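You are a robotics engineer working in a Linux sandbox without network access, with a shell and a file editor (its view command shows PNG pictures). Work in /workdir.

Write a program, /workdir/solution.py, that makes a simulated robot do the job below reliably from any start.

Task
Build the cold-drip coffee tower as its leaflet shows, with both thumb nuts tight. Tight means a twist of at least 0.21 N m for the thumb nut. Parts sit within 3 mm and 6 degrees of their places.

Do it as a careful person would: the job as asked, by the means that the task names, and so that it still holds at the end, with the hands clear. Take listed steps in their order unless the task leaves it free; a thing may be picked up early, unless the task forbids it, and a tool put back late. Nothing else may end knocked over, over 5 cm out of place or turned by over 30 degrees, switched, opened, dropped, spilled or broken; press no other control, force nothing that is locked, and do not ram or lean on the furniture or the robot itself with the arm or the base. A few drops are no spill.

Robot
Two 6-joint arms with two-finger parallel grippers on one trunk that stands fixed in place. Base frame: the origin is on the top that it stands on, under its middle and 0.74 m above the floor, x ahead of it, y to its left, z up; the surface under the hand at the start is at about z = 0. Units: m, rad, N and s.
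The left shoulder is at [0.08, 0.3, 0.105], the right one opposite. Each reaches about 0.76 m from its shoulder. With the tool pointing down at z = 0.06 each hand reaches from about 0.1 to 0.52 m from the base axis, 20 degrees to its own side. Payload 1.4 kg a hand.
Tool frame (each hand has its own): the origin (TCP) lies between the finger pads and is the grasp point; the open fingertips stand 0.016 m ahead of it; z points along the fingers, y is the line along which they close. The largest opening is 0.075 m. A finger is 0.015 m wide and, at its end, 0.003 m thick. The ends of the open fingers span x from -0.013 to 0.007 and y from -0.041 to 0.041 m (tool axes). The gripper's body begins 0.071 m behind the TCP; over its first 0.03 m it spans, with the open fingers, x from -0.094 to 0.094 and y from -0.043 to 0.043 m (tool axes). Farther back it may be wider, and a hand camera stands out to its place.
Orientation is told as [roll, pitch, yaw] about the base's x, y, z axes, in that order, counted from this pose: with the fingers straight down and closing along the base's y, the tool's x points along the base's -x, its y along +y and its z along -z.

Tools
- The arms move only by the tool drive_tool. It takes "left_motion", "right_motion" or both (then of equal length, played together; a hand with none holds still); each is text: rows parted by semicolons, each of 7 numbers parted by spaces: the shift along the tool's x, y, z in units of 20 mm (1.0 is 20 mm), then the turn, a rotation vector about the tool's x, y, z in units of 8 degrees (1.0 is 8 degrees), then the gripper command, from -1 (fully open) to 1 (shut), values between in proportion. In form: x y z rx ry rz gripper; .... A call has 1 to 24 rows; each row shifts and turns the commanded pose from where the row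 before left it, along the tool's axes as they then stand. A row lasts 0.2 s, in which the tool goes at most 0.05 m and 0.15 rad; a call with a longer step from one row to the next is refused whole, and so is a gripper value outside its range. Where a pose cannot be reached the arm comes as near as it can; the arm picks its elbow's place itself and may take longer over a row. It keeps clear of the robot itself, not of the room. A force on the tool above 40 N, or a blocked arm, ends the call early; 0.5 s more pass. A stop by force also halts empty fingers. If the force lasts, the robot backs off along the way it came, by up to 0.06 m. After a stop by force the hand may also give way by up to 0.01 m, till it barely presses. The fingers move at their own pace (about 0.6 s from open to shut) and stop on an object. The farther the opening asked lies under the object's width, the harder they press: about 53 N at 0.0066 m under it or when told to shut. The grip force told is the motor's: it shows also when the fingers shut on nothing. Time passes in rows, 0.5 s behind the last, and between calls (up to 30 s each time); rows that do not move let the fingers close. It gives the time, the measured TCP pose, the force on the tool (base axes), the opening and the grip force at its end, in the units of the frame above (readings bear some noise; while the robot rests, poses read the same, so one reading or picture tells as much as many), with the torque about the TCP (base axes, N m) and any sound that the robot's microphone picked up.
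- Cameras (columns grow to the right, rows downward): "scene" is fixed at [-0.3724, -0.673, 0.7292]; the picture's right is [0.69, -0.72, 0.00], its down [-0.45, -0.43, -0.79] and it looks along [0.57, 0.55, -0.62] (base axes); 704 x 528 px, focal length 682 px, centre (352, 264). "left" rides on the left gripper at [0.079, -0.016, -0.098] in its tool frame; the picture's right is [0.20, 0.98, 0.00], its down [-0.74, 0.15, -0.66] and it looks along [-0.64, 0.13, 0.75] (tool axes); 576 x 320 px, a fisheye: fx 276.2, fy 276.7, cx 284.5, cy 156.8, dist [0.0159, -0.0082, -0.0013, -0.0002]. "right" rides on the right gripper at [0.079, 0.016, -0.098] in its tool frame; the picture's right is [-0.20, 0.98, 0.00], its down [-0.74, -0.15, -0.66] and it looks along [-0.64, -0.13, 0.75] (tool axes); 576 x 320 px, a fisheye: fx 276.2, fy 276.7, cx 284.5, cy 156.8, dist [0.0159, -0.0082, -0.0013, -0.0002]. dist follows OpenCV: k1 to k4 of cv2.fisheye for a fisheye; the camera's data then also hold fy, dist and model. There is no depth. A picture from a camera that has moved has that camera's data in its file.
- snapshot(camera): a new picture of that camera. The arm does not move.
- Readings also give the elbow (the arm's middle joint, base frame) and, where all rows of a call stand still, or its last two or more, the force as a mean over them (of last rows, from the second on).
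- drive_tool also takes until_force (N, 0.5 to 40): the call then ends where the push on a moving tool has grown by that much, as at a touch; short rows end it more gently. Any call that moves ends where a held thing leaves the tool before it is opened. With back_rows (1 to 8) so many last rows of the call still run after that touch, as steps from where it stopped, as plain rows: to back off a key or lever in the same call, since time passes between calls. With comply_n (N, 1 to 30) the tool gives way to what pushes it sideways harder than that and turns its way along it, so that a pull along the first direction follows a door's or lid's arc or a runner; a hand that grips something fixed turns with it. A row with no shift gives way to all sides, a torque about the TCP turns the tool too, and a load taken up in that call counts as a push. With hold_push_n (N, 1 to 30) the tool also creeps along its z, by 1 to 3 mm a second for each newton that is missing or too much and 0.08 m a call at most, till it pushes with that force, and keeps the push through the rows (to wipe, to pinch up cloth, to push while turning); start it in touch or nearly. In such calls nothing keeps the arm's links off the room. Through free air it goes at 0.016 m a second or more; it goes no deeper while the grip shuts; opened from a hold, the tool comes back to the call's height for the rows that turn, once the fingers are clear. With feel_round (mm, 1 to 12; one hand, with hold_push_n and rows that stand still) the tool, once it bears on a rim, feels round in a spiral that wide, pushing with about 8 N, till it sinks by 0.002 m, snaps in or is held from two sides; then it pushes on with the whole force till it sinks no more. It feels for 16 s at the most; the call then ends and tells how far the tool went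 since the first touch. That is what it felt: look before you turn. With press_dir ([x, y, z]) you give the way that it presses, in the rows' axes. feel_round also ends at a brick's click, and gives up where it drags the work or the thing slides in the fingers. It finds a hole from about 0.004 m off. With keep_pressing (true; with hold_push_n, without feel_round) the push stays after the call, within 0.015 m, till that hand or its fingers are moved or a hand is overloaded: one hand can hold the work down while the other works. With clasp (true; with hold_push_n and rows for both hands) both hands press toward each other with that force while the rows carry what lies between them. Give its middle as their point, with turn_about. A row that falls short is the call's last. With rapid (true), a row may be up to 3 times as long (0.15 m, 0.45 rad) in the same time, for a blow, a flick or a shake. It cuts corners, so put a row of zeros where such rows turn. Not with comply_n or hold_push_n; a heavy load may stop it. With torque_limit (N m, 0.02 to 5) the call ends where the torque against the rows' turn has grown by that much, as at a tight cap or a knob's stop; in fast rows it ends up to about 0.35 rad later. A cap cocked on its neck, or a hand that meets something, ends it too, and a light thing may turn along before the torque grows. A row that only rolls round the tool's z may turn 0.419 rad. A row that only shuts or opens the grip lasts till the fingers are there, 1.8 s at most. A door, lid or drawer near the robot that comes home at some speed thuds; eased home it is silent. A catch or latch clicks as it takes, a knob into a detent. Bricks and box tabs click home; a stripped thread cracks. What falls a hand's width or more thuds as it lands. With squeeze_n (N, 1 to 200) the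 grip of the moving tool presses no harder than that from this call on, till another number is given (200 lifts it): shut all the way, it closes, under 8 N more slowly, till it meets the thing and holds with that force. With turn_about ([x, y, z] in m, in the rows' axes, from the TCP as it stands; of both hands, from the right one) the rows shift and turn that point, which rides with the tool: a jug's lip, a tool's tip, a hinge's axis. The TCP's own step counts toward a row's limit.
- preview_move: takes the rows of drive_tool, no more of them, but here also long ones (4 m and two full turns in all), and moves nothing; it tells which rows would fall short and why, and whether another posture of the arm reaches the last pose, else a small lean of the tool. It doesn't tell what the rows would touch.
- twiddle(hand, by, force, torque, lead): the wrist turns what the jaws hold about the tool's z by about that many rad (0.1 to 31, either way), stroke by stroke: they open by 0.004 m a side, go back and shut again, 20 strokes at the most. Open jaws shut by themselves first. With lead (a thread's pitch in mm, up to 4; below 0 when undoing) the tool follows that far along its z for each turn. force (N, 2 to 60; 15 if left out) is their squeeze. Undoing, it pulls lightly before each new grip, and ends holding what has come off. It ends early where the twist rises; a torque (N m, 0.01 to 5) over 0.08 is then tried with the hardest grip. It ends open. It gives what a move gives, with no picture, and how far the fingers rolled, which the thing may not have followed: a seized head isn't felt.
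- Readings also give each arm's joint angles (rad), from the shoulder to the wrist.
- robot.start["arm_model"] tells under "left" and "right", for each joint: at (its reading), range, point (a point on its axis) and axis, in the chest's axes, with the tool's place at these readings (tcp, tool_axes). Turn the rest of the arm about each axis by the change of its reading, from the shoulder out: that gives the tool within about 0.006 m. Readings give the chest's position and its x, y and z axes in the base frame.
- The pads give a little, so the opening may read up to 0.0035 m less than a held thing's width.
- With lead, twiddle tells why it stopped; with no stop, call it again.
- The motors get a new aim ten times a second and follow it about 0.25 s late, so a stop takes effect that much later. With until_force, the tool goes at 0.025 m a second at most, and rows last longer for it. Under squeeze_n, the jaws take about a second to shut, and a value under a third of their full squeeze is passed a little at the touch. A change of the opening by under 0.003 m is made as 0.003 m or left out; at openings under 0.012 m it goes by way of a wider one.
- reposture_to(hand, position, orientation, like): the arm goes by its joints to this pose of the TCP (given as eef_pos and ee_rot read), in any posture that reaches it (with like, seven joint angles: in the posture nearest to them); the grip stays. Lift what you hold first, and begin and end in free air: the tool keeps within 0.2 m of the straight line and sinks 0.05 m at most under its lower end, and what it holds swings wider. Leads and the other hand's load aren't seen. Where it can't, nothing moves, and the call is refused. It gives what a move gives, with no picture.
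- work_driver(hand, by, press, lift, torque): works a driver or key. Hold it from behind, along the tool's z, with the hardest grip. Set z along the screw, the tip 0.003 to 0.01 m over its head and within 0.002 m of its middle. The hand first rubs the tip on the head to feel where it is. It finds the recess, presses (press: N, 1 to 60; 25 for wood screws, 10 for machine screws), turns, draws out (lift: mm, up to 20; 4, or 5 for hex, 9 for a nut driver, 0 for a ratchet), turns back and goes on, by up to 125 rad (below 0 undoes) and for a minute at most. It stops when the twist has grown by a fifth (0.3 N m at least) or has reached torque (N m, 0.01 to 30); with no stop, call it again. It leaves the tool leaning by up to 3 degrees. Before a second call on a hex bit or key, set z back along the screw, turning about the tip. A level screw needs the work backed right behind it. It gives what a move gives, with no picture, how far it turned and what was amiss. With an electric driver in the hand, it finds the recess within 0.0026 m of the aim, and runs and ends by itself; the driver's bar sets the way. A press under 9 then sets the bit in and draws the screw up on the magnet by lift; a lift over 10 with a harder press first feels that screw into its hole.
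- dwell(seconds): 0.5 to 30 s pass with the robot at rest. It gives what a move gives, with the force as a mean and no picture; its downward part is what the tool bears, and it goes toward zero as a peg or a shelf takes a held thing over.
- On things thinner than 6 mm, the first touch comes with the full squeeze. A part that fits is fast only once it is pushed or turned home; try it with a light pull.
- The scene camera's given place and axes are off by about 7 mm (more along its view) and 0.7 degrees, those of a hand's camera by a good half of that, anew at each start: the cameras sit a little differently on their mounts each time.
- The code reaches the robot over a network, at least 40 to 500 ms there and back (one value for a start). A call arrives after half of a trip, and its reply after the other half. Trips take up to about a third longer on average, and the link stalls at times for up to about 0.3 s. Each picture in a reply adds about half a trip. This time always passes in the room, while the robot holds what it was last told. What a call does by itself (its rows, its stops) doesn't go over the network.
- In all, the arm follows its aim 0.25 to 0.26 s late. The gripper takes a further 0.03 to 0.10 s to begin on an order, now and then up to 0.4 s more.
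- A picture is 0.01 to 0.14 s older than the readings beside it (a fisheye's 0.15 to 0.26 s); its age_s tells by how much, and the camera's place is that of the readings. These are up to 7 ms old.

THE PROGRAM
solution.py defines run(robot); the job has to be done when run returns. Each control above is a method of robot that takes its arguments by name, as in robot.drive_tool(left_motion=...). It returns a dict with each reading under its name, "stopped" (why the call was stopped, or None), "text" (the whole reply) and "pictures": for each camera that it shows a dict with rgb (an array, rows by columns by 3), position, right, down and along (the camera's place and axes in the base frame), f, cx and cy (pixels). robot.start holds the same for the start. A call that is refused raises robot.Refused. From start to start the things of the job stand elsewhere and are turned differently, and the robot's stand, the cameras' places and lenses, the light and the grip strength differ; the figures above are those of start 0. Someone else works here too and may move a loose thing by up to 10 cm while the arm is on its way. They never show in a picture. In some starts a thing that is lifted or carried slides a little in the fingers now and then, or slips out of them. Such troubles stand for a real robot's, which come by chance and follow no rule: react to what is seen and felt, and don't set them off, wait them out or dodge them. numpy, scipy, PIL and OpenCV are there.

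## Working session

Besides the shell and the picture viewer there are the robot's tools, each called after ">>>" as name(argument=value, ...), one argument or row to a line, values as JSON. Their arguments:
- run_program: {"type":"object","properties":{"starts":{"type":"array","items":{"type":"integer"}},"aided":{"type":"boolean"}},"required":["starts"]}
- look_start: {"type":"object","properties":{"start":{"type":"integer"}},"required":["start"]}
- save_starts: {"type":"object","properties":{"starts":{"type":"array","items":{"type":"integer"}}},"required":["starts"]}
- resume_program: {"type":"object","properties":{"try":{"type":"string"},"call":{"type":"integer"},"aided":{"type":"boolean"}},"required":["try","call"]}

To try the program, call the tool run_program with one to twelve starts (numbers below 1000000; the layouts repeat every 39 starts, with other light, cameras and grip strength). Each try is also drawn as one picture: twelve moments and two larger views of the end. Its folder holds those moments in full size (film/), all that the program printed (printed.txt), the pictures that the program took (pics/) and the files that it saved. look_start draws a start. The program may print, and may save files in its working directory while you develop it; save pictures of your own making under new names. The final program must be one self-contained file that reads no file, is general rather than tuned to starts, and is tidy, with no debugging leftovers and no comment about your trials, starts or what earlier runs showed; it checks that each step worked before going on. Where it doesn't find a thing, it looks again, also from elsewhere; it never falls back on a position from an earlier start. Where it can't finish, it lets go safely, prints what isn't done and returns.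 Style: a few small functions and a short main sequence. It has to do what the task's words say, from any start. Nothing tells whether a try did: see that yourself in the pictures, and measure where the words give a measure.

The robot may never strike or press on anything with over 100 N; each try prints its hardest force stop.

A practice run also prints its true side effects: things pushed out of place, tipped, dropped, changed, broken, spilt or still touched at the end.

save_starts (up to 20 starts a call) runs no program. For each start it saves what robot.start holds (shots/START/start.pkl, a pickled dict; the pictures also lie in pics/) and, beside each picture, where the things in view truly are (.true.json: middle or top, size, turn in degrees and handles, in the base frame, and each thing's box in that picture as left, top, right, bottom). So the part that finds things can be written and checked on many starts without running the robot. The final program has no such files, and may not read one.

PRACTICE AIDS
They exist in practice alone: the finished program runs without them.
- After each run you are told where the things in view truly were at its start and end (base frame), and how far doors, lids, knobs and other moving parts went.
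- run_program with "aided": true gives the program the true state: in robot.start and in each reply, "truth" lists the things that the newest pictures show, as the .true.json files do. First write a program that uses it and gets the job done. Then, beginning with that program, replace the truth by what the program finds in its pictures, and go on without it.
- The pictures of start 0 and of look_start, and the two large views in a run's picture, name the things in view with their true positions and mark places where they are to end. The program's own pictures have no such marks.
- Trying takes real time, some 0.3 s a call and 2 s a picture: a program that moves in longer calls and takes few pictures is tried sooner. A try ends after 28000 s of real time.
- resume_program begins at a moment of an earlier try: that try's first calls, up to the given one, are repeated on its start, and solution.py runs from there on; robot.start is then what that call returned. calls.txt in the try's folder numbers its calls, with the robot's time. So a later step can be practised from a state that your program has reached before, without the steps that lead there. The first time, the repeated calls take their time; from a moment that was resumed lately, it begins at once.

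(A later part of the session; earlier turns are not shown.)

```bash
cd /workdir; cat src/f_rig.py
```

```text
# ---------------------------------------------------------------- the robot

# Joint angles of the left arm, mirrored for the right, from which the cameras cover the table.
SURVEY = np.array([
    [0, -.09, 1.25, 1.36, 0, 0], [-.6, -.3, 1.45, 1.35, -.1, -.8], [-.73, -.66, 1.79, 1.21, -.36, -1.61],
    [-.09, -.31, 1.66, 1.24, .46, -1.9], [.55, -.85, 1.98, 1.3, .57, -1.9], [1.18, -.52, 1.82, 1.4, .63, -1.9],
    [.7, -.23, 1.48, 1.47, .83, -1.9], [.7, -.45, 1.5, 1.4, .35, .1], [1.03, -.25, 1.47, 1.21, .2, 1.9],
    [.15, .11, 1.41, 1.47, -.77, 1.78], [-.06, -.61, 1.83, 1.27, -.7, 1.86], [-.89, -.71, 1.95, 1.43, -.69, 1.9],
    [-.99, -.33, 1.66, 1.47, -.61, 1.9], [-.47, -.27, 1.45, 1.35, -.07, .97]])
PARK = np.array([1.2, .4, 1, 1.35, 0, 0])


def mirrored(arm, q):
    return q * [arm.side, 1, 1, 1, arm.side, arm.side]


class Rig:
    """The robot and what it knows of the things around it."""

    def __init__(self, robot):
        self.robot, self.rng = robot, np.random.default_rng(0)
        self.arms = [Arm(name, robot.start) for name in SIDES]
        self.things, self.support, self.covariance = [], {}, np.diag(np.tile(SPREAD, 2) ** 2)
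        self.lost, self.setbacks, self.caution = [], 0, 1.
        self.mast = Thing('mast', spin(1, -.2))
        self.fixed = [Thing('table', shift()), self.mast] + [Thing('foot', shift(.06, .3 * side)) for side in (1, -1)]

    def other(self, arm):
        return self.arms[arm is self.arms[0]]

    def one(self, kind):
        return next(thing for thing in self.things + self.lost if thing.kind == kind)

    def call(self, control, aims, **arguments):
        """Uses a control that leaves some arms with new commands, and takes in the readings."""
        try:
            reply = getattr(self.robot, control)(**arguments)
        except self.robot.Refused as refusal:
            raise Stopped(refusal) from None
        for number, arm in enumerate(self.arms):
            before, arm.aim = arm.reading, aims.get(arm, arm.aim)
            arm.read(reply)
            keep, wobble = np.exp(-norm(arm.reading - before) / .25), number * len(SPREAD) + np.r_[WOBBLE]
            self.covariance[wobble] *= keep
            self.covariance[:, wobble] *= keep
            self.covariance[wobble, wobble] += (1 - keep ** 2) * SPREAD[WOBBLE] ** 2
            arm.errors[WOBBLE] *= keep
            arm.correct()
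        return reply

    # ---- moving

    def drive(self, aims, **options):
        """Plays commands, given for each arm that moves."""
        aims = {arm: arm.spaced(each) for arm, each in aims.items()}
        length = max(map(len, aims.values()))
        for i in range(0, length, 24):
            parts = {arm: (each + each[-1:] * length)[i:min(i + 24, length)] for arm, each in aims.items()}
            rows = {arm.name + '_motion': arm.rows(part) for arm, part in parts.items()}
            reply = self.call('drive_tool', {arm: part[-1] for arm, part in parts.items()}, **rows, **options)
            if reply['stopped'] or any('out of reach' in key for key in reply):
                self.relax()
                raise Stopped(reply['stopped'] or 'a pose was out of reach')

    def relax(self):
        """Makes the places where the arms stand their commands; a stop of one arm resets those of both."""
        aims = {arm: np.clip(arm.reading, LOW + .005, HIGH - .005) for arm in self.arms}
        for arm in self.arms:
            pose = frames(arm.plan, aims[arm])[-1] @ DOWN
            self.call('reposture_to', aims, hand=arm.name, position=pose[:3, 3].tolist(),
                      orientation=Rotation.from_matrix(pose[:3, :3]).as_euler('xyz').tolist())

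    def follow(self, arm, *paths, pace=1., free=True, **options):
        """Takes an arm along dense joint paths, one after the other."""
        if not np.isfinite(np.vstack(paths)).all():
            raise Trouble('a pose is out of reach')
        path = np.vstack([paced(each, pace) for each in paths])
        self.drive({arm: arm.aims([*path, path[-1]])}, **options)
        if free:
            arm.learn(abs(path[-1] - path[max(-6, -len(path))]) > .01, .3)

    def slide(self, arm, goal, **options):
        self.follow(arm, straight(arm, arm.pose, goal), **options)

    def retreat(self, arm, distance):
        """Draws a hand back and up, as far as the arm allows."""
        self.follow(arm, arm.within_reach(straight(arm, arm.pose, backed(arm.pose, distance))), pace=.7, free=False)

    def creep(self, arm, goal, points, tolerance):
        """Brings an arm the last millimetres to a tool pose, judged at some points, reversing few joints."""
        target = solve(arm.stand, goal)
        weights = [np.c_[np.eye(3), np.cross(point, np.eye(3))] * [[1], [1], [.4]] / len(points) ** .5 for point in points]
        effect = np.vstack(weights + [.04 * np.eye(6)[3:]]) @ twists(arm.stand, target)
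        levers, stuck = norm(effect, axis=0), np.zeros(6, bool)
        for _ in range(4):
            miss = effect @ (target - arm.q)
            if not norm(miss) > tolerance:
                break
            options = []
            for flips in np.ndindex(*[2] * 6):
                way = np.where(arm.way < 0, -1, 1) * (1 - 2 * np.array(flips))
                step, rest = nnls(np.vstack([effect * way, np.diag(.15 * levers)]), np.r_[miss, np.zeros(6)])
                options.append((np.hypot(rest, .0015 * norm(levers * flips)), step * way))
            step = min(options, key=lambda option: option[0])[1]
            step[abs(step) * levers < .05 * MM] = 0
            way, before = np.sign(step), arm.reading
            turned = np.where(way < 0, *arm.drag(arm.q)) - .002 * way
            lead = np.where(way * arm.way < 0, turned, arm.aim - arm.reading + .0015 * way * stuck)
            lead = np.clip(lead, *arm.drag(arm.q) + [[-.012], [.012]])
            arm.way = np.where(way, way, arm.way)
            self.drive({arm: [arm.command(arm.q + step, lead)] * 2})
            moved = (arm.reading - before) * way
            stuck = moved < .3 * abs(step)
            arm.learn(moved > .0012, .6)

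    def space(self, arm, openings=None, more=()):
        things = [thing for thing in self.things if thing is not arm.held]
        load = [carry(arm.held.local, arm.held.points)] if arm.held else []
        things += [self.mast] + self.other(arm).things() + list(more)
        return Space(arm, things, [arm.width] if openings is None else openings, load)

    def travel(self, arm, goal, opening=None):
        """Takes an arm to joint angles by a clear way; the fingers move only where they have room."""
        if opening and abs(opening - arm.opening) > MM:
            here, there = self.space(arm, np.linspace(arm.width, opening, 4))(np.array([arm.q, goal]))
            if here < .003:
                self.travel(arm, goal if there > .003 else mirrored(arm, PARK))
            wide = arm.opening
            self.grip(arm, opening)
            if arm.width > opening + .005:
                self.grip(arm, wide)
                self.retreat(arm, .04)
                raise Trouble('something is between the fingers')
        if abs(goal - arm.q).max() > .04:
            corners = route(self.space(arm), arm.q, goal, self.rng)
            self.follow(arm, *map(between, corners, corners[1:]))

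    def grip(self, arm, opening, **options):
        arm.opening = opening
        try:
            self.drive({arm: [arm.aim]}, **options)
        except Stopped:
            self.drive({arm: [arm.aim]}, **options)

    # ---- seeing

    def snap(self, arm):
        return View(arm, self.robot.snapshot(camera=arm.name)['pictures'][arm.name], self.arms)

    def survey(self):
        """Raises both hands and takes pictures from all round."""
        self.relax()
        views = []
        for q in [None, *SURVEY]:
            goals = {arm: arm.q - [0, 0, .65, 0, 0, 0] if q is None else mirrored(arm, q) for arm in self.arms}
            paths = {arm: paced(between(arm.q, goal)) for arm, goal in goals.items()}
            self.drive({arm: arm.aims([*path, path[-1]]) for arm, path in paths.items()})
            for arm in self.arms:
                arm.opening = SHUT
                if q is not None:
                    views.append(self.snap(arm))
        return views

    def doubt(self, thing, spread, frame=None, fresh=False):
        """Adds doubt about a thing's pose, in the axes of a frame given in its own; fresh forgets the old."""
        if thing not in self.things:
            self.things.append(thing)
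            self.covariance = block_diag(self.covariance, np.zeros((6, 6)))
        own = 2 * len(SPREAD) + 6 * self.things.index(thing) + np.arange(6)
        if fresh:
            self.covariance[own] = self.covariance[:, own] = 0
        root = (np.eye(6) if frame is None else adjoint(frame)) * np.multiply(spread, [MM] * 3 + [DEG] * 3)
        self.covariance[np.ix_(own, own)] += root @ root.T + 1e-12 * np.eye(6)

    def loosen(self, thing, amount, fresh=False):
        """Adds doubt in every direction, such that a thing's surface may be off by about so many mm."""
        angle = amount * MM / norm(thing.points - thing.middle, axis=1).mean() / DEG
        level = thing.pose[2, 2] > np.cos(DEG) and not fresh
        self.doubt(thing, np.array([amount] * 3 + [angle] * 3) * [1, 1, 1 - level / 2, 1 - .9 * level, 1 - .9 * level, 1], shift(*thing.middle), fresh)

    def lose(self, thing):
        """Forgets where a thing is."""
        own = 2 * len(SPREAD) + 6 * self.things.index(thing) + np.arange(6)
        self.covariance = np.delete(np.delete(self.covariance, own, 0), own, 1)
        if thing.holder in self.arms:
            thing.holder.held = None
        thing.local, thing.holder, thing.missed = thing.pose, None, 0
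        self.things.remove(thing)
        self.lost.append(thing)

    def fasten(self, thing, holder):
        """Lets a thing ride on another from now on."""
        thing.local, thing.holder = inv(holder.pose) @ thing.pose, holder
        self.loosen(thing, .5, fresh=True)

    def absorb(self, views, rounds=4):
        """Brings the arms' errors and all poses up to date with some pictures."""
        self.covariance, found = fit(views, self.things, self.things + self.fixed, self.arms, self.covariance, rounds)
        self.found = found  # DEV
        self.support = {thing: (count, max(coloured, .7 * sharp)) for thing, (count, coloured, sharp) in found.items()}

    def look(self, *arms, first=None):
        """Takes in a new picture from each of some hands, and notes the things that fail to show in them."""
        for thing in self.things:
            self.doubt(thing, (.1, .1, .03, .02, .02, .05))
        views = [self.snap(arm) for arm in arms]
        if first:
            first(views)
        self.absorb(views)
        for thing, (count, support) in self.support.items():
            thing.missed = max(0, thing.missed + min(count, 80) * (.25 - support))
```

```bash
cd /workdir; cat src/a_geo.py src/b_shapes.py
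```

```text
"""Builds the cold-drip coffee tower of the leaflet with two arms and their hand cameras.

A survey calibrates the arms and finds the parts. A Kalman filter then keeps the arms' errors and
every pose up to date from the outlines seen in each picture, and each step is planned against
those poses, carried out and checked by eye. Poses are 4 x 4 matrices; units are m, rad and N.
"""
from collections import namedtuple
from contextlib import suppress
from functools import cached_property, lru_cache
from itertools import islice

import cv2
import numpy as np
from scipy import ndimage, sparse
from scipy.linalg import block_diag
from scipy.optimize import nnls
from scipy.spatial import ConvexHull
from scipy.spatial.transform import Rotation

MM = 1e-3
DEG = np.pi / 180
norm = np.linalg.norm
inv = np.linalg.inv


class Trouble(Exception):
    """A step did not work."""


class Stopped(Trouble):
    """A move ended early."""


class Cramped(Trouble):
    """There is too little room for a step."""


# ---------------------------------------------------------------- poses and kinematics

def shift(x=0., y=0., z=0.):
    offset = np.stack(np.broadcast_arrays(x, y, z), -1)
    pose = np.tile(np.eye(4), offset.shape[:-1] + (1, 1))
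    pose[..., :3, 3] = offset
    return pose


def spin(axis, angle):
    pose = np.tile(np.eye(4), np.shape(angle) + (1, 1))
    i, j = (axis + 1) % 3, (axis + 2) % 3
    pose[..., i, i] = pose[..., j, j] = np.cos(angle)
    pose[..., j, i], pose[..., i, j] = np.sin(angle), -np.sin(angle)
    return pose


def nudge(step):
    """The pose of a shift and a rotation vector."""
    pose = shift(*step.T[:3])
    pose[..., :3, :3] = Rotation.from_rotvec(step[..., 3:]).as_matrix()
    return pose


def step_of(pose):
    return np.concatenate([pose[..., :3, 3], Rotation.from_matrix(pose[..., :3, :3]).as_rotvec()], -1)


def carry(pose, points):
    return points @ np.swapaxes(pose[..., :3, :3], -1, -2) + pose[..., None, :3, 3]


def unit(vectors):
    return vectors / (norm(vectors, axis=-1, keepdims=True) + 1e-12)


def adjoint(pose):
    """Maps a small step in the pose's own axes to the same motion in the outer frame."""
    turn = pose[:3, :3]
    return np.block([[turn, np.cross(pose[:3, 3], turn.T).T], [np.zeros((3, 3)), turn]])


DOWN = np.diag([-1., 1, -1, 1])
SIDES = {'left': 1, 'right': -1}
LINKS = [(shift(), 2), (shift(.02), 1), (shift(z=.264), 1), (shift(-.06, 0, .245), 1),
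         (shift(z=.074), 0), (shift(), 2)]
TCP = shift(.044, 0, .1663)
LOW = np.array([-2.5, -1.536, .035, -1.536, -1.536, -2.059])
HIGH = np.array([2.5, 2.059, 3.054, 1.536, 1.536, 2.059])


def pointing(heading, tilt):
    """The tool's axes with the fingers leaning from straight down by tilt, toward heading."""
    return spin(2, heading) @ spin(1, -np.asarray(tilt)) @ DOWN


def frames(stand, q):
    """The frames of the six joints and, last, the tool, for an arm on this stand."""
    chain = [stand]
    for (link, axis), angle in zip(LINKS, np.moveaxis(q, -1, 0)):
        chain.append(chain[-1] @ link @ spin(axis, angle))
    return chain[1:] + [chain[-1] @ TCP]


def solve(stand, pose):
    """The joint angles of a tool pose; nan where it is too far away."""
    pose = inv(stand) @ pose
    x, y, z = np.moveaxis((pose @ inv(TCP))[..., :3, 3], -1, 0)
    swing = np.arctan2(y, x)
    wrist = spin(2, -swing) @ pose
    pitch = np.arctan2(wrist[..., 0, 2], wrist[..., 2, 2]) % (2 * np.pi)
    out, up = np.hypot(x, y) - .02 - .074 * np.sin(pitch), z - .074 * np.cos(pitch)
    upper, fore = .264, np.hypot(.06, .245)
    cosine = (out ** 2 + up ** 2 - upper ** 2 - fore ** 2) / (2 * upper * fore)
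    bend = np.arccos(np.where(abs(cosine) < 1, cosine, np.nan))
    shoulder = np.arctan2(out, up) - np.arctan2(fore * np.sin(bend), upper + fore * cosine)
    elbow = bend + np.arctan2(.06, .245)
    return np.stack([swing, shoulder, elbow, pitch - shoulder - elbow,
                     -np.arcsin(np.clip(wrist[..., 1, 2], -1, 1)),
                     np.arctan2(wrist[..., 1, 0], wrist[..., 1, 1])], -1)


def twists(stand, q):
    """The motion in the base frame for a unit turn of each joint, as columns."""
    return np.stack([adjoint(frame)[:, 3 + axis] for frame, (_, axis) in zip(frames(stand, q), LINKS)], 1)


# ---------------------------------------------------------------- shapes

def span(a, b, c):
    """Where a t^2 + 2 b t + c is negative."""
    root = np.sqrt(np.where(b * b > a * c, b * b - a * c, np.nan))
    return (-b - root) / a, (-b + root) / a


class Solid:
    """A simple body with a colour and points all over its surface."""

    @cached_property
    def ball(self):
        centre = (self.points.min(0) + self.points.max(0)) / 2
        return centre, 1.03 * norm(self.points - centre, axis=1).max()


class Round(Solid):
    """A cylinder along z with an optional bore, given in mm."""

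    def __init__(self, colour, radius, low, high, bore=0., x=0.):
        self.colour = colour
        self.radius, self.low, self.high, self.bore, self.x = np.array([radius, low, high, bore, x]) * MM
        levels = np.linspace(self.low, self.high, 2 + int((high - low) / 8))
        self.points = np.vstack([self.circle(self.radius, z, 8 * MM)[0] for z in levels])

    def circle(self, radius, z, gap):
        angle = np.linspace(0, 2 * np.pi, 4 * max(2, int(1.6 * radius / gap)), endpoint=False)
        cos, sin = np.cos(angle), np.sin(angle)
        return np.array([self.x + radius * cos, radius * sin, z + 0 * cos]).T, np.array([-sin, cos, 0 * cos]).T

    def distance(self, points):
        out = np.hypot(points[:, 0] - self.x, points[:, 1])
        side = np.maximum(out - self.radius, self.bore - out if self.bore else -1)
        end = np.maximum(self.low - points[:, 2], points[:, 2] - self.high)
        return np.where((side > 0) & (end > 0), np.hypot(side, end), np.maximum(side, end))

    def hit(self, eye, rays):
        flat = eye[:2] - [self.x, 0]
        a, b, c = (rays[:, :2] ** 2).sum(1) + 1e-12, rays[:, :2] @ flat, flat @ flat
        ends = (np.array([[self.low], [self.high]]) - eye[2]) / (rays[:, 2] + 1e-12)
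        near, far = span(a, b, c - self.radius ** 2)
        near, far = np.maximum(near, ends.min(0)), np.minimum(far, ends.max(0))
        if self.bore:
            enter, leave = span(a, b, c - self.bore ** 2)
            near = np.where((enter < near) & (near < leave), leave, near)
        return np.where((near < far) & (near > 0), near, np.inf)

    def edges(self, eye, gap):
        """Points and directions of the rims and sides that the eye sees; a brass top mirrors the room at a low angle."""
        mirrors = self.colour == 'brass' and self.radius > 5 * MM and 0 < unit(eye - [self.x, 0, self.high])[2] < .35
        lines = [self.circle(r, z, gap) for r in (self.radius, self.bore) if r for z in (self.low, self.high)[:2 - mirrors]]
        bearing = np.arctan2(eye[1], eye[0] - self.x)
        half = np.arccos(min(1, self.radius / np.hypot(eye[0] - self.x, eye[1])))
        sides = [[(self.x + self.radius * np.cos(angle), self.radius * np.sin(angle), z) for z in (self.low, self.high)]
                 for angle in (bearing - half, bearing + half)]
        return lines + [segments(np.array(sides), gap)]


def segments(ends, gap):
    """Points along some straight lines, and the lines' directions there."""
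    ways = ends[:, 1] - ends[:, 0]
    counts = 1 + (norm(ways, axis=1) / gap).astype(int)
    line = np.repeat(np.arange(len(ends)), counts)
    parts = (np.cumsum(counts)[line] - np.arange(len(line)) - .5) / counts[line]
    return ends[line, 0] + parts[:, None] * ways[line], unit(ways)[line]


class Hull(Solid):
    """The convex hull of corners given in mm."""

    def __init__(self, colour, corners):
        self.colour = colour
        hull = ConvexHull(np.array(corners) * MM)
        self.planes = np.unique(hull.equations.round(7), axis=0)
        self.lines = np.array([hull.points[np.intersect1d(hull.simplices[i], hull.simplices[j])]
                               for i, others in enumerate(hull.neighbors) for j in others
                               if i < j and hull.equations[i, :3] @ hull.equations[j, :3] < .999])
        grid = np.mgrid[tuple(slice(a, b, 8 * MM) for a, b in zip(hull.min_bound, hull.max_bound + 8 * MM))]
        grid = grid.reshape(3, -1).T
        heights = grid @ self.planes[:, :3].T + self.planes[:, 3]
        faces = grid - heights.max(1)[:, None] * self.planes[heights.argmax(1), :3]
        faces = faces[(abs(heights.max(1)) < 4.1 * MM) & (self.distance(faces) < 1e-6)]
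        self.points = np.vstack([hull.points, faces, segments(self.lines, 8 * MM)[0]])

    def distance(self, points):
        return (self.planes[:, :3] @ points.T + self.planes[:, 3:]).max(0)

    def hit(self, eye, rays):
        slope = self.planes[:, :3] @ rays.T + 1e-12
        reach = -(self.planes[:, :3] @ eye + self.planes[:, 3])[:, None] / slope
        near, far = np.where(slope < 0, reach, -np.inf).max(0), np.where(slope > 0, reach, np.inf).min(0)
        return np.where((near < far) & (near > 0), near, np.inf)

    def edges(self, eye, gap):
        return [segments(self.lines, gap)]


def box(colour, xs, ys, zs, bevels=((0, 0, 0),)):
    """A box whose corners are drawn in by each of the bevels."""
    return Hull(colour, [(xs[i] + dx * (1 - 2 * i), ys[j] + dy * (1 - 2 * j), zs[k] + dz * (1 - 2 * k))
                         for i, j, k in np.ndindex(2, 2, 2) for dx, dy, dz in bevels])


class Thing:
    """Solids that move as one. The pose is in the base frame, or in the tool's while an arm holds it."""

    def __init__(self, kind, pose, solids=None):
        self.kind, self.local, self.holder = kind, pose, None
        self.rested, self.missed, self.unclear = None, 0, False
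        self.solids = solids or SHAPES[kind]
        self.points = np.vstack([solid.points for solid in self.solids])
        self.middle = (self.points.min(0) + self.points.max(0)) / 2
        self.radius = 1.03 * norm(self.points - self.middle, axis=1).max()

    @property
    def pose(self):
        return self.holder.pose @ self.local if self.holder else self.local

    @property
    def centre(self):
        return carry(self.pose, self.middle[None])[0]

    def distance(self, points):
        inside = carry(inv(self.pose), points)
        return np.min([solid.distance(inside) for solid in self.solids], 0)

    def meet(self, eye, rays):
        """How far rays in the thing's own frame go till they meet it, and the colour there."""
        reach, colour = np.full(len(rays), np.inf), np.full(len(rays), -1)
        for solid in self.solids:
            centre, radius = solid.ball
            clear = (centre - eye) @ (centre - eye) - radius ** 2
            near = np.flatnonzero(rays @ (centre - eye) > (clear ** .5 if clear > 0 else -np.inf))
            if len(near):
                met = solid.hit(eye, rays[near])
                first = met < reach[near]
                reach[near[first]], colour[near[first]] = met[first], COLOURS.index(solid.colour)
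        return reach, colour


# Each thing has its origin under its middle, and z along its axis.
SHAPES = {
    'table': [box('table', (-200, 640), (-700, 700), (-30, 0))],
    'board': [box('blue', (-164, 164), (-429.3, 429.3), (9.9, 10)), box('table', (-165, 165), (-430, 430), (0, 9.9))]
             + [box('vague', (42, 112), ys, (10, 32)) for ys in ((-229, -216), (-172, -159))]
             + [box('vague', xs, (-216, -172), (10, 32)) for xs in ((42, 55), (99, 112))]
             + [box('vague', (x - 3, x + 3), (y - 3, y + 3), (10, 22)) for x in (-100, -35) for y in (-170, -230)],
    'base': [box('vague', (-99, 99), (-54.2, 54.2), (0, 7)),
             box('wood', (-100, 100), (-55, 55), (6, 25), 1.5 * (1 - np.eye(3))), Round('vague', 36.5, 24, 28, 30)]
            + [Round('brass', *part, x=x) for x in (-75, 75) for part in ((4, 25, 216.5), (3, 216.5, 219))],
    'carafe': [Round('glass', 29, 0, 66, 27), Round('glass', 27.5, 0, 3), Round('orange', 29.6, 45.5, 59.5, 28.9)],
    'tube': [Round('dark', 9, 0, 80, 4.5)],
    'shelf': [Round('wood', 36, 0, 10, 21.5)] + [box('wood', xs, (-14, 14), (0, 10), 3.5 * np.eye(3)[:2]) for xs in ((-90, -28), (28, 90))],
    'grounds': [Round('glass', 20, 0, 16), Round('glass', 26, 16, 54, 24)],
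    'strainer': [Round('steel', 21.5, 0, 3), Round('steel', 21.7, 3, 45.5, 19.5)],
    'flask': [Round('brass', 2.5, 0, 4), Round('brass', 7, 4, 10.5), Round('glass', 20, 10.5, 20.5), Round('glass', 29, 20.5, 78.5, 27)],
    'lid': [Round('orange', 25, 0, 7.3), Round('wood', 29, 7.3, 14), Round('brass', 9, 14, 28), Round('brass', 7, 28, 30)],
    'nut': [Round('brass', 8, 0, 4, 4), Round('brass', 13.8, 4, 14, 4)],
    'leaflet': [Hull('paper', [(x, y, z) for x, z in ((-97, 0), (-97, 12), (25, 265), (50, 265), (97, 0)) for y in (-210, 210)])],
    'foot': [box('vague', (-42, 42), (-104, 104), (0, 22)), Round('vague', 48, 22, 140)],
    'mast': [Round('vague', 52, 0, 110), Round('vague', 35, 110, 900)],
}


def finger(side, opening):
    """The tip and the root of a finger, from cuts across it: z, least x and thickness."""
    cuts = [(16, -9, 3), (-22, -40, 13), (-60, -94, 27)]
    return [Hull('dark', [(x, side * (opening / 2 + y), z) for z, back, thick in pair
                          for x in (7, back) for y in (0, thick)]) for pair in zip(cuts, cuts[1:])]


@lru_cache(None)
def hand(side, opening):
    """The solids of a gripper in its tool frame, for an opening in mm."""
    eye = -18 * side
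    stalk = [(x, y + dy, z + dz) for x, y, z in ((-15, 0, -125), (88, eye, -113)) for dy in (-6, 6) for dz in (-6, 6)]
    return finger(1, opening) + finger(-1, opening) + [
        box('dark', (-96, 9), (-43, 43), (-88, -60)), box('dark', (-97, -17), (-28, 28), (-112, -88)),
        Round('dark', 31, -200, -88, x=-44), Hull('dark', stalk),
        box('dark', (76, 102), (eye - 13, eye + 13), (-124, -98))]


def limb(joint, start, end, radius):
    """A link as a rod between two points (x, z) of a joint's frame, in mm."""
    dx, dz = np.subtract(end, start)
    return joint, shift(start[0] * MM, 0, start[1] * MM) @ spin(1, np.arctan2(dx, dz)), Round('dark', radius, -25, np.hypot(dx, dz) + 25)


LIMBS = [limb(1, (0, 0), (0, 264), 45), limb(2, (0, 0), (-60, 50), 45), limb(2, (-60, 50), (-60, 245), 40),
         limb(3, (0, 0), (-50, 70), 40), limb(3, (-65, 74), (0, 74), 35)]
```

```bash
cd /workdir; cat src/c_arm.py src/e_fit.py
```

```text
# ---------------------------------------------------------------- the arms

OPEN, SHUT = .075, .004
# How far each joint trails its command, unloaded and for each N m; the links' weights and their places.
DRAG = np.array([[7, 3, 5, 11, 11.5, 14.5], [0, 2.3, 2.3, 4.5, 12, 0]]) * 1e-3
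WEIGHTS = [(0, 0, 0, 0), (9.8, 0, 0, .13), (8.8, -.06, 0, .13), (4.4, -.04, 0, .06), (3.9, 0, 0, .03), (6.9, .005, 0, .08)]
# How far an arm may truly be from its readings: joint offsets, backlash, sag, a slowly changing
# rest, the shift and turn of its stand, and those of the camera on its mount.
SPREAD = np.r_[.02, .02, .03, .04, .04, .04, [.003] * 6, 1e-5, .03, .03, .06, .1, .3,
               [.001] * 6, [.003] * 3, .015, .02, 1e-5, [.003] * 3, [.005] * 3]
WOBBLE, STAND, MOUNT = slice(18, 24), slice(24, 30), slice(30, 36)


class Arm:
    """One arm: its readings, its last command, and what is known of its friction and errors."""

    def __init__(self, name, start):
        self.name, self.side = name, SIDES[name]
        self.plan = shift(.06, .3 * self.side, .105)
        self.errors, self.held, self.opening, self.aim = np.zeros(len(SPREAD)), None, OPEN, None
        self.leads, self.way, self.gains, self.grasp = np.zeros((2, 6)), np.zeros(6), np.ones(3, np.float32), None
        self.read(start)
        picture = start['pictures'][name]
        camera = shift(*picture['position'])
        camera[:3, :3] = Rotation.from_matrix(np.c_[picture['right'], picture['down'], picture['along']]).as_matrix()
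        self.mount = inv(self.pose) @ camera

    def read(self, reply):
        told = shift(*reply[self.name + '_eef_pos'])
        told[:3, :3] = Rotation.from_euler('xyz', reply[self.name + '_ee_rot']).as_matrix()
        self.reading = solve(self.plan, told @ DOWN)
        self.aim = self.reading if self.aim is None else self.aim
        self.width = reply[self.name + '_gripper_width']
        self.force, self.torque = reply[self.name + '_force'], reply[self.name + '_wrist_torque']
        self.correct()

    def error_map(self, q, lead):
        """The joints' errors for a unit of each of the arm's error terms."""
        motion = twists(self.plan, q)
        centre = carry(frames(self.plan, q)[-1], np.array([[-.04, 0, -.1]]))[0]
        weight = -(motion[2] + np.cross(motion[3:].T, centre)[:, 2])
        return np.hstack([np.eye(6), np.diag(-np.tanh(lead / .004)), np.diag(weight), np.eye(6)])

    def correct(self):
        """Works out the true joint angles and tool pose from the readings."""
        self.map = self.error_map(self.reading, self.aim - self.reading)
        self.q = self.reading + self.map @ self.errors[:WOBBLE.stop]
        self.stand = self.plan @ nudge(self.errors[STAND])
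        self.pose = frames(self.stand, self.q)[-1]

    @property
    def camera(self):
        """The camera's pose in the tool frame."""
        return self.mount @ nudge(self.errors[MOUNT])

    def slack(self, q):
        """How far true joint angles are inside their useful ranges; -1 where there are none."""
        bend, q = q[..., 2], q - self.errors[:6]
        out = .02 + .264 * np.sin(q[..., 1]) + .252 * np.sin(q[..., 1] + bend - .24) + .074 * np.sin(q[..., 1:4].sum(-1))
        return np.nan_to_num(np.min([np.minimum(q - LOW, HIGH - q).min(-1), bend - .5, 2.75 - bend, 4 * out - .15], 0), nan=-1)

    def within_reach(self, path):
        """A joint path as far as the arm can follow it."""
        slack = self.slack(path)
        return path[:max(2, np.argmin(np.r_[slack > min(.02, slack[0] - .02), False]))]

    def drag(self, q):
        """The lead that the command needs to move each joint down, and up."""
        chain, motion = frames(self.plan, q), twists(self.plan, q)
        moments = [weight * carry(frame, np.array([place]))[0] for frame, (weight, *place) in zip(chain, WEIGHTS)]
        beyond = np.cumsum(np.c_[moments, np.array(WEIGHTS)[:, 0]][::-1], 0)[::-1]
        load = motion[2] * beyond[:, 3] + np.cross(motion[3:].T, beyond[:, :3])[:, 2]
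        return np.outer([-1, 1], DRAG[0] + DRAG[1] * abs(load)) + self.leads

    def command(self, q, lead):
        """The command that holds the joints at true angles with this lead."""
        return np.clip(q + lead - self.error_map(q, lead) @ self.errors[:WOBBLE.stop], LOW + .025, HIGH - .025)

    def aims(self, path):
        """The commands that take the joints along a true path in spite of their friction."""
        lead, last, out = self.aim - self.reading, self.q, []
        for q in path:
            moving = np.clip(lead + 10 * (q - last), *self.drag(q))
            lead, self.way = np.where(abs(q - last) > 1e-5, moving, lead), np.where(abs(q - last) > 1e-5, np.sign(q - last), self.way)
            out.append(self.command(q, lead))
            last = q
        return out

    def spaced(self, aims):
        """These commands, with more between them wherever a step is too long for a row."""
        out = [self.aim]
        for aim in aims:
            step = step_of(inv(frames(self.plan, out[-1])[-1]) @ frames(self.plan, aim)[-1])
            out.extend(np.linspace(out[-1], aim, 2 + int(max(norm(step[:3]) / .047, norm(step[3:]) / .14)))[1:])
        return out[1:]

    def learn(self, moved, gain):
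        """Takes the friction that the joints showed in the last free move into the next ones."""
        surprise = self.aim - self.reading - self.drag(self.q)
        self.leads += gain * np.clip(surprise, -.012, .012) * (moved & (np.outer([-1, 1], self.way) > 0))

    def rows(self, aims):
        """The text of drive_tool for these commands."""
        poses = frames(self.plan, np.array([self.aim] + list(aims)))[-1]
        steps = step_of(inv(poses[:-1]) @ poses[1:]) / np.repeat([.02, 8 * DEG], 3)
        return '; '.join(' '.join('%.6f' % value for value in [*step, 1 - 2 * self.opening / OPEN]) for step in steps)

    def things(self, q=None, opening=None):
        """The arm's gripper and links as things in the way."""
        chain = frames(self.stand, self.q if q is None else q)
        gripper = Thing('hand', chain[-1], hand(self.side, round((opening or self.width) / MM)))
        return [gripper] + [Thing('link', chain[joint] @ pose, [solid]) for joint, pose, solid in LIMBS]


def paced(path, pace=1.):
    """Samples a dense joint path at the rate of rows, easing in and out."""
    poses = frames(shift(), path)[-1]
    steps = step_of(inv(poses[:-1]) @ poses[1:])
    cost = np.max([norm(steps[:, :3], axis=1) / .04, norm(steps[:, 3:], axis=1) / .11,
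                   abs(np.diff(path, axis=0)).max(1) / .16], 0)
    along = np.r_[0, np.cumsum(cost / pace + 1e-9)]
    beat = np.arange(int(along[-1]) + 4)
    speed = np.minimum(np.minimum((beat + 1) / 3, ((len(beat) - beat) / 4) ** 2), 1)
    marks = np.cumsum(speed) / speed.sum() * along[-1]
    return np.stack([np.interp(marks, along, joint) for joint in path.T], 1)


def between(a, b, gap=.03):
    return np.linspace(a, b, 2 + int(abs(b - a).max() / gap))


def straight(arm, start, end, gap=.004):
    """The joint path of a straight move of the tool."""
    step = step_of(inv(start) @ end)
    count = 2 + int(max(norm(step[:3]), .1 * norm(step[3:])) / gap)
    return solve(arm.stand, np.array([start @ nudge(step * part) for part in np.linspace(0, 1, count)]))


# ---------------------------------------------------------------- keeping clear

class Space:
    """Tells how much room an arm has to spare, with its fingers at any of some openings and with a load.

    The margins that it keeps shrink with the caution, from 1 down to 0.
    """
    FAR, BERTH = .025, .055

    def __init__(self, arm, things, openings, load=(), caution=1.):
        self.arm, self.solids, self.floor, self.caution = arm, [], min(.01, arm.slack(arm.q) - .02), caution
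        for thing in things:
            berth = self.BERTH * (thing.kind in ('hand', 'link'))
            for solid in thing.solids:
                points = carry(thing.pose, solid.points)
                self.solids.append((solid, inv(thing.pose), berth, points.min(0) - self.FAR - berth, points.max(0) + self.FAR + berth))
        points = np.vstack([solid.points for opening in openings for solid in hand(arm.side, round(opening / MM))] + list(load))
        margins = np.minimum(.001 + .06 * np.hypot(points[:, 0], points[:, 2] - .012), .007)
        cells = np.where(margins < .003, .002, np.where(margins < .006, .007, .011))[:, None]
        chosen = np.unique(np.c_[(points / cells).round(), cells], axis=0, return_index=True)[1]
        self.points, self.margins = points[chosen], margins[chosen] * (.3 + .7 * caution)
        self.balls = [(joint, carry(pose, np.linspace([0, 0, 0], [0, 0, solid.high + solid.low], 2 + int(solid.high / .035))),
                       solid.radius + .005 * caution) for joint, pose, solid in LIMBS]

    def room(self, points, margins):
        """The least distance of each set of points from the things, less the points' margins."""
        flat, reach = points.reshape(-1, 3), np.max(margins)
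        columns, least = flat.T.copy(), np.minimum(flat[:, 2], self.FAR + reach)
        lowest, highest = columns.min(1) - reach, columns.max(1) + reach
        for solid, into, berth, low, high in self.solids:
            if (lowest < high).all() and (highest > low).all():
                near = np.flatnonzero(((columns > low[:, None] - reach) & (columns < high[:, None] + reach)).all(0))
                least[near] = np.minimum(least[near], solid.distance(carry(into, flat[near])) - berth)
        return (least.reshape(points.shape[:-1]) - margins).min(-1)

    def __call__(self, q):
        shape, q = np.shape(q)[:-1], np.reshape(q, (-1, 6))
        out = np.full(len(q), -1.)
        able = np.flatnonzero(self.arm.slack(q) > self.floor)
        for part in (able[i:i + 40] for i in range(0, len(able), 40)):
            chain = frames(self.arm.stand, q[part])
            points = carry(chain[-1], self.points)
            links = [self.room(carry(chain[joint], centres), radius) for joint, centres, radius in self.balls]
            x, y, z = np.moveaxis(carry(inv(chain[1]), points[:, ::5]), -1, 0)
            own = np.sqrt(x ** 2 + y ** 2 + (z - np.clip(z, -.02, .27)) ** 2).min(1) - .062 - .006 * self.caution
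            foot = norm(points[:, ::5] - [.06, .3 * self.arm.side, .04], axis=-1).min(1) - .105 - .01 * self.caution
            out[part] = np.min([self.room(points, self.margins), own, foot] + links, 0)
        return out.reshape(shape)


def route(space, start, goal, rng):
    """Corners of a clear joint path, by growing a tree from either end.

    The room has to widen with the distance from the ends, but ever more slowly while no path is found.
    """
    ends, widening = np.array([start, goal]), .05
    rooms = space(ends)

    def clear(a, b):
        path = between(a, b, .025)
        away = abs(path[:, None] - ends).max(-1)
        need = np.minimum((np.minimum(rooms, .003) - .001 + widening * away).min(1), .012)
        return all((space(path[i::4]) >= need[i::4]).all() for i in range(min(4, len(path))))

    def branch(tree, q):
        node = min(tree, key=lambda node: norm(node[-1] - q))
        return node + [q] if clear(node[-1], q) else None

    trees = [[[start]], [[goal]]]
    path = [start, goal] if clear(start, goal) else None
    for attempt in range(1500):
        if path:
            break
        grown, other, widening = trees[attempt % 2], trees[1 - attempt % 2], .05 / (1 + (attempt / 500) ** 3)
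        node = grown[rng.integers(len(grown))][-1]
        lifted = solve(space.arm.stand, shift(*rng.normal([0, 0, .07], .04)) @ frames(space.arm.stand, node)[-1])
        q = lifted if attempt % 3 == 0 else node + rng.normal([0, -.2, -.2, 0, 0, 0], .3) * rng.uniform(.1, 1.5)
        limb = space(q) > .1 * widening and branch(grown, q)
        if limb:
            grown.append(limb)
            rest = branch(other, q)
            path = rest and (limb + rest[-2::-1])[::1 - 2 * (attempt % 2)]
    if not path:
        raise Trouble('no clear way for the %s arm' % space.arm.name)
    corners = [0]
    while corners[-1] < len(path) - 1:
        corners.append(next(j for j in range(len(path) - 1, 0, -1) if j == corners[-1] + 1 or clear(path[corners[-1]], path[j])))
    return [path[i] for i in corners]


# ---------------------------------------------------------------- fitting outlines

class Outline:
    """The edges that things should show in a view, and the edges found near them."""

    def __init__(self, view, things, scene):
        self.view = view
        eye, scene = view.pose[:3, 3], things + [each for each in scene if each not in things] + view.limbs
        lines = []
        for number, thing in enumerate(things):
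            pose = view.pose_of(thing)
            gap = max(norm(pose[:3, 3] - eye), .1) * GAPS.get(thing.kind, .012)
            parts = [line for solid in thing.solids for line in solid.edges(carry(inv(pose), eye[None])[0], gap)]
            points, ways = map(np.vstack, zip(*parts))
            lines.append(np.c_[carry(pose, points), ways @ pose[:3, :3].T, np.full(len(points), number)])
        lines = np.vstack(lines)
        lines = lines[view.inside(view.pixels(lines[:, :3]))]
        self.points, self.owner = lines[:, :3], lines[:, 6].astype(int)
        self.pixels = view.pixels(self.points)
        self.normals = unit(view.pixels(self.points + 1e-5 * lines[:, 3:6]) - self.pixels)[:, ::-1] * [1, -1]
        own, self.colours = self.sides(scene, .2)
        self.expected = np.where(own, self.colours, -1)
        self.keep(own.any(1) & (self.colours[:, 0] != self.colours[:, 1]) & (self.colours.max(1) < len(TINTS)))
        self.keep((self.sides(scene, 1.8)[1] == self.colours).all(1))
        slope = np.stack([((view.pixels(self.points + step) - self.pixels) * self.normals).sum(1)
                          for step in 1e-5 * np.eye(3)], 1) / 1e-5
        self.slope = np.c_[slope, np.cross(self.points, slope)]

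    def keep(self, chosen):
        for name, values in vars(self).items():
            if isinstance(values, np.ndarray):
                setattr(self, name, values[chosen])

    def across(self, offsets):
        return self.pixels[:, None] + np.reshape(offsets, (-1, 1)) * self.normals[:, None]

    def sides(self, scene, offset):
        """On either side of each edge point: whether its own thing shows there, and the colour."""
        rays = self.view.rays(self.across([-offset, offset]).reshape(-1, 2))
        _, owner, colour = self.view.cast(scene, rays)
        return owner.reshape(-1, 2) == self.owner[:, None], colour.reshape(-1, 2)

    def search(self, reach):
        """Sets the offsets and strengths of the likeliest edges within reach pixels of each point."""
        offsets = np.arange(-reach - 3, reach + 3.1)
        spots = np.float32(self.across(offsets))
        profile = np.stack([ndimage.map_coordinates(plane, spots.T[::-1], np.float32, order=1, mode='nearest').T
                            for plane in self.view.image.transpose(2, 0, 1)], -1)
        change = norm(profile[:, 2:] - profile[:, :-2], axis=-1)
        before, here, after = change[:, 1:-3], change[:, 2:-2], change[:, 3:-1]
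        profile **= 1 / GAMMA
        contrast = ((profile[:, 4:-2] - profile[:, 2:-4]) ** 2).sum(-1)
        strength = (here > before) * (here >= after) * contrast / (contrast + 12 ** 2) * self.view.inside(spots[:, 3:-3])
        found = offsets[3:-3] + (after - before) / np.maximum(4 * here - 2 * (before + after), 1e-6)
        self.sharp = np.minimum((strength * np.exp(-found ** 2)).sum(1), 1)
        likely, rows = materials(profile), np.arange(len(profile))
        ends = likely[:, 1:-5], likely[:, 5:-1]
        for side in 0, 1:
            inner, outer = [end[rows, :, self.expected[:, side]] for end in (ends[side], ends[1 - side])]
            agrees = np.clip(1.5 * (inner - outer) + .3 * inner + .03, 0, 1)
            strength *= np.where(self.expected[:, side, None] >= 0, agrees, 1)
        best = np.argsort(-strength * np.exp(-(offsets[3:-3] / reach) ** 2), axis=1)[:, :4]
        self.found, self.strength = np.take_along_axis(found, best, 1), np.take_along_axis(strength, best, 1)


# The angle between edge points as the camera sees them, where it is not the usual one, and their noise in pixels.
GAPS, NOISE = {'board': .04, 'nut': .006, 'leaflet': .04}, 2.


def fit(views, things, scene, arms, covariance, rounds):
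    """Moves the things, and the arms' errors, so that the outlines meet their edges in the views.

    The state holds the errors of each arm, then a small step of each thing. Gives its new covariance
    and, for each thing, how many of its edge points were in view, which part of them was found
    in its colours, and which part in any colours.
    """
    size, errors, poses = len(SPREAD), [arm.errors for arm in arms], [thing.local for thing in things]
    state, prior, doubt = np.zeros(len(covariance)), inv(covariance), covariance
    for turn in range(rounds):
        slopes, outlines = [], []
        for view in views:
            motion = np.zeros((len(things), 6, len(state)))
            for number, thing in enumerate(things):
                motion[number, :, size * len(arms) + 6 * number:][:, :6] = adjoint(view.pose_of(thing))
                if thing.holder in arms:
                    motion[number, :, size * arms.index(thing.holder):][:, :MOUNT.start] = view.tool(thing.holder)[1]
                elif thing.holder in things:
                    motion[number, :, size * len(arms) + 6 * things.index(thing.holder):][:, :6] = adjoint(thing.holder.pose)
            if view.arm in arms:
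                motion[:, :, size * arms.index(view.arm):][:, :, :size] -= view.locate()
            outline = Outline(view, things, scene)
            slope = np.zeros((len(outline.owner), len(state)))
            for number in np.unique(outline.owner):
                slope[outline.owner == number] = outline.slope[outline.owner == number] @ motion[number]
            outline.doubt = np.minimum(np.sqrt((slope @ doubt * slope).sum(1)), 12) * (1 if turn == 0 else 2) + .3 * (rounds - turn)
            outline.search(int(4 + 2.2 * outline.doubt.max(initial=0)))
            slopes.append(slope)
            outlines.append(outline)
        slope, start = np.vstack(slopes), state
        found, strength, sharp, widths, owner = [np.concatenate([getattr(outline, name) for outline in outlines])
                                                 for name in ('found', 'strength', 'sharp', 'doubt', 'owner')]
        for cooling in 1, 1, .7, .5, .35, .2, .1, 0, 0:
            width = np.hypot(.7, widths * cooling)[:, None]
            share = strength * np.exp(-((found - (slope @ (state - start))[:, None]) / width) ** 2 / 2)
            trust = share.sum(1) / (share.sum(1) + .15)
            target = (share * found).sum(1) / (share.sum(1) + 1e-12) + slope @ start
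            weighted = slope.T * trust / (NOISE ** 2 + (widths * cooling) ** 2)
            doubt = inv(prior + weighted @ slope)
            state = doubt @ (weighted @ target)
        for arm, old, step in zip(arms, errors, state[:size * len(arms)].reshape(-1, size)):
            arm.errors = old + step
            arm.correct()
        for thing, old, step in zip(things, poses, state[size * len(arms):].reshape(-1, 6)):
            thing.local = old @ nudge(step)
    counts = np.bincount(owner, minlength=len(things))
    parts = [np.bincount(owner, each, len(things)) / np.maximum(counts, 1) for each in (trust, sharp)]
    return (doubt + doubt.T) / 2, dict(zip(things, zip(counts, *parts)))
```

```bash
cd /workdir; cat src/h_plan.py
```

```text
# ---------------------------------------------------------------- planning

# The leaflet's steps. In mm on the base: where a part goes, the height at which it rests, the height at
# which it begins to fit closely, and how far it may slide home by itself; then the part that centres it.
Step = namedtuple('Step', 'kind x seat rim drop within')
STEPS = [Step('carafe', 0, 25, 28, 0, None),
         Step('tube', -75, 25, 219, 45, None), Step('tube', 75, 25, 219, 45, None),
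         Step('shelf', 0, 105, 219, 30, None),
         Step('grounds', 0, 99, 115, 0, None), Step('strainer', 0, 119.5, 153, 12, 'grounds'),
         Step('tube', -75, 115, 219, 20, None), Step('tube', 75, 115, 219, 20, None),
         Step('shelf', 0, 195, 219, 0, None),
         Step('nut', -75, 213, 219, 0, None), Step('nut', 75, 213, 219, 0, None),
         Step('flask', 0, 184.5, 194.5, 0, None), Step('lid', 0, 256, 263, 0, 'flask')]
# Ways to hold round parts, the best first. In mm: their width, the point of the fingers that meets their axis, and its heights.
HOLDS = {'carafe': [(58, 0, (36, 50, 20))], 'tube': [(18, 6, (65, 71)), (18, 12, (65,))], 'grounds': [(52, 0, (36, 44, 24))],
         'strainer': [(43.4, 7, (37, 42, 15))], 'flask': [(58, 0, (48, 62, 34))], 'lid': [(18, 9, (24, 27)), (58, 10, (11, 16))],
         'nut': [(27.6, 10, (10, 11.5, 13, 4, 1))]}
UP = np.array([0, 0, 1.])


class Seat(Thing):
    """A part as it would rest on the base or on the board."""

    def __init__(self, kind, holder, local, rim=0., drop=0.):
        super().__init__(kind, local)
        self.holder, self.rim, self.drop = holder, rim, drop

    def above(self, height):
        """The shift that raises a pose square off the holder."""
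        return shift(*self.holder.pose[:3, 2] * height)


def off_axis(rig, thing):
    """The x and y of a thing on the base."""
    return (inv(rig.one('base').pose) @ thing.pose)[:2, 3]


def seat_of(rig, step):
    x, y = off_axis(rig, rig.one(step.within)) / 2 if step.within else (step.x * MM, 0)
    return Seat(step.kind, rig.one('base'), shift(x, y, step.seat * MM), (step.rim - step.seat) * MM, step.drop * MM)


def free_seats(rig, thing, attitudes):
    """Places on the board with room all round, where a part can rest in one of some attitudes."""
    board, seats = rig.one('board'), []
    others = [other for other in rig.things if other not in (thing, board)] + [Thing('board', board.pose, board.solids[2:])]
    for x, y, yaw, which in rig.rng.uniform([-.15, -.41, -np.pi, 0], [.15, .41, np.pi, len(attitudes)], (3000, 4)):
        local = shift(x, y) @ spin(2, yaw) @ attitudes[int(which)] @ shift(*-thing.middle)
        points = carry(local, thing.points)
        seat = Seat(thing.kind, board, shift(z=.01 - points[:, 2].min()) @ local)
        points = carry(seat.pose, thing.points[::3]) if (abs(points[:, :2]) < [.158, .42]).all() else None
        if points is not None and min(other.distance(points).min() for other in others) > .025:
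            seats.append(seat)
            if len(seats) == 40:
                break
    return seats


def attitudes(kind):
    """The ways in which a part rests safely: the flask only lying, flat parts only upright."""
    return [spin(1, np.pi / 2)] if kind == 'flask' else [shift()] + [spin(1, np.pi / 2)] * (kind not in ('shelf', 'lid'))


def grasps(kind):
    """Tool poses in a part's own frame, with their costs, for each width between the fingers."""
    if kind == 'shelf':
        arms = [(x, 0, heading) for x in (46, 57) for heading in (0, np.pi)]
        ring = [(28.7 * np.cos(a), 28.7 * np.sin(a), a + side * np.pi / 2) for a in np.arange(50, 131, 10) * DEG for side in (-1, 1)]
        sets = [(28, 10, (10, 12), arms, 0), (16, 10, (10, 12), ring, 1)]
    else:
        sets = [(*hold, [(0, 0, 0)], 6 * rank) for rank, hold in enumerate(HOLDS[kind])]
    for width, depth, heights, spots, cost in sets:
        options = [(shift(x * MM, y * MM, z * MM) @ pointing(heading, tilt * DEG) @ shift(MM, 0, -depth * MM),
                    cost + abs(z / heights[0] - 1) * 3 + (tilt / 70) ** 2 + np.clip(-tilt / 15, 0, 3))
                   for x, y, heading in spots for z in heights for tilt in [*range(-100, 101, 5), *range(110, 151, 5), *range(-150, -109, 5)]]
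        yield width * MM, *map(np.array, zip(*options))


def turns(kind):
    """The turns about its axis that leave a part as it is."""
    return spin(2, np.arange(0, 360, 180 if kind == 'shelf' else 10) * DEG)


def spread(width):
    """The opening that clears a part."""
    return min(OPEN, width + (.013 if width < .017 else .02))


def backed(poses, distance):
    """Tool poses drawn back and up."""
    return shift(*np.moveaxis(distance * unit(UP - poses[..., :3, 2]), -1, 0)) @ poses


def tighter(space, poses, ease):
    """Lowers the ease of each way, which is 0 where it is blocked, to what these tool poses on it leave."""
    ease, open_ = ease.copy(), ease > 0
    q = solve(space.arm.stand, poses[open_])
    ease[open_] = np.minimum(ease[open_], np.maximum(np.minimum(space(q) / .003, (space.arm.slack(q) - .035) / .08), 0))
    return ease


def strain(ease):
    return np.where(ease > 0, 3 * np.exp(-ease), np.inf)


def pick_costs(space, tools, lift=.035):
    """What it costs to come to each tool pose, and to lift a part from there."""
    ease = np.full(tools.shape[:-2], 9.)
    for poses in tools, backed(tools, .02), backed(tools, .05), shift(z=lift) @ tools:
        ease = tighter(space, poses, ease)
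    return strain(ease)


def put_costs(space, tools, seat):
    """What it costs to lower a part to each tool pose at its seat, and how far above it to let go."""
    ease, best, drop = np.full(tools.shape[:-2], 9.), np.full(tools.shape[:-2], np.inf), np.zeros(tools.shape[:-2])
    top = seat.rim + .02
    for height in np.r_[np.linspace(top, seat.drop, 2 + int(top / .035))[:-1], np.linspace(seat.drop, 0, 1 + int(seat.drop / .0059))]:
        poses = seat.above(height) @ tools
        ease = tighter(space, poses, ease)
        if height <= seat.drop:
            cost = strain(tighter(space, backed(poses, .045), tighter(space, backed(poses, .02), ease))) + height / .012
            best, drop = np.minimum(best, cost), np.where(cost < best, height, drop)
    return best, drop


def lone_space(rig, arm, *openings, skip=()):
    """The room of an empty hand while the other arm is parked."""
    other = rig.other(arm)
    things = [thing for thing in rig.things if thing is not arm.held and thing not in skip]
    return Space(arm, things + [rig.mast] + other.things(mirrored(other, PARK), SHUT), openings, caution=rig.caution)


Grasp = namedtuple('Grasp', 'cost arm thing pose width')


def best_grasps(rig, things, seat, skip=()):
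    """For each of the things, the cheapest way to take it such that it can be put in the seat; cheapest first."""
    best = {thing: Grasp(np.inf, None, thing, None, None) for thing in things}
    near = [thing for thing in things if norm(thing.centre - seat.centre) < .06]
    for arm in rig.arms:
        for width, poses, costs in grasps(seat.kind):
            turned = turns(seat.kind)[:, None] @ poses
            costs = costs + put_costs(lone_space(rig, arm, width, spread(width), skip=[*skip, *near]), seat.pose @ turned, seat)[0].min(0)
            turned, costs = turned[:, costs < np.inf], costs[costs < np.inf]
            for thing in things if len(costs) else ():
                total = costs + pick_costs(lone_space(rig, arm, spread(width), skip=skip), thing.pose @ turned)
                total += rig.rng.uniform(0, rig.setbacks, total.shape)
                index = np.unravel_index(total.argmin(), total.shape)
                if total[index] < best[thing].cost:
                    best[thing] = Grasp(total[index], arm, thing, turned[index], width)
    return sorted(best.values(), key=lambda grasp: grasp.cost)


def easiest_grasp(rig, thing, in_place=False):
    """The cheapest way to take a part, or only to get barely open fingers round it where it is to stay."""
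    options = []
    for arm in rig.arms:
        for width, poses, costs in grasps(thing.kind):
            turned = turns(thing.kind)[:, None] @ poses
            space = lone_space(rig, arm, width + .012, skip=[thing]) if in_place else lone_space(rig, arm, spread(width))
            total = costs + pick_costs(space, thing.pose @ turned, 0 if in_place else .035)
            options.append(Grasp(total.min(), arm, thing, turned.reshape(-1, 4, 4)[total.argmin()], width))
    return min(options, key=lambda grasp: grasp.cost)


def detour(rig, things, seat):
    """For a part that cannot go straight to its seat: a grasp, and a place to set it down and take it anew.

    A part that is upside down is turned over as far as a hand can lean.
    """
    within_reach = [thing for thing in things if easiest_grasp(rig, thing).cost < np.inf]
    thing = rig.rng.choice(within_reach or things)
    lean, halfway = np.arccos(np.clip(thing.pose[2, 2], -1, 1)), (thing.centre + seat.centre) / 2
    for limit in (12, 12, 30, 30, np.inf) if within_reach else ():
        onward = best_grasps(rig, free_seats(rig, thing, [spin(1, lean - 80 * DEG)] if lean > 2.2 else attitudes(thing.kind)), seat, [thing])
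        onward.sort(key=lambda grasp: 2 * min(grasp.cost, 30) + norm(grasp.thing.centre - halfway) / .1)
        for stopover in [grasp.thing for grasp in onward if grasp.cost <= limit]:
            grasp = best_grasps(rig, [thing], stopover)[0]
            if grasp.cost < np.inf:
                return grasp, stopover
    if not rig.caution:
        rig.lose(thing)
    raise Cramped('no way to take the %s' % seat.kind)


def vantage(rig, arm, points, keep_clear=(), across=UP, slope=.45):
    """Joint angles from which an arm's camera has a good view of some points, best at right angles to a line."""
    count, rng, middle = 20000, rig.rng, np.mean(points, 0)
    sight = unit(np.c_[rng.uniform(-.85, .85, count), rng.uniform(-.42, .15, count), np.ones(count)])
    reach = rng.uniform(.12, .42, count)
    tools = shift(*middle) @ pointing(rng.uniform(-np.pi, np.pi, count), rng.uniform(-.9, 1.1, count)) @ spin(0, rng.normal(0, .35, count))
    tools = tools @ shift(*-carry(arm.camera, sight * reach[:, None]).T)
    q, cameras = solve(arm.stand, tools), tools @ arm.camera
    seen, lines = carry(inv(cameras), np.array(points)), unit(middle - cameras[:, :3, 3])
    cost = reach / .06 + ((lines[:, 2] + slope) / .27) ** 2 + np.nan_to_num(abs(q - arm.q).max(1))
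    cost += 7 * (unit(lines[:, :2]) @ unit(across[:2])) ** 2
    cost += 3 * (abs(seen[..., :2]) > seen[..., 2:] * [1.2, .5]).any(-1).sum(1)
    order, space = np.argsort(cost), rig.space(arm, more=keep_clear)
    order = order[arm.slack(q[order]) > .06]
    order = np.array(list(islice((i for some in np.array_split(order, 60) for i in some[space(q[some]) > .012]), 50)))
    screens = [thing for thing in rig.things if thing.kind not in FIXTURES] + rig.other(arm).things()
    for i in order:
        eye, own = cameras[i, :3, 3], Thing('hand', tools[i], hand(arm.side, 4))
        rays = np.vstack([point + np.outer(np.linspace(.03, norm(eye - point) - .025, 30), unit(eye - point)) for point in points])
        gaps = np.min([thing.distance(rays) for thing in screens + [own]], 0).reshape(len(points), -1).min(1)
        cost[i] += 5 * np.clip(1 - gaps / .008, 0, 1).sum()
    return q[order[cost[order].argmin()]] if len(order) else mirrored(arm, PARK)
```

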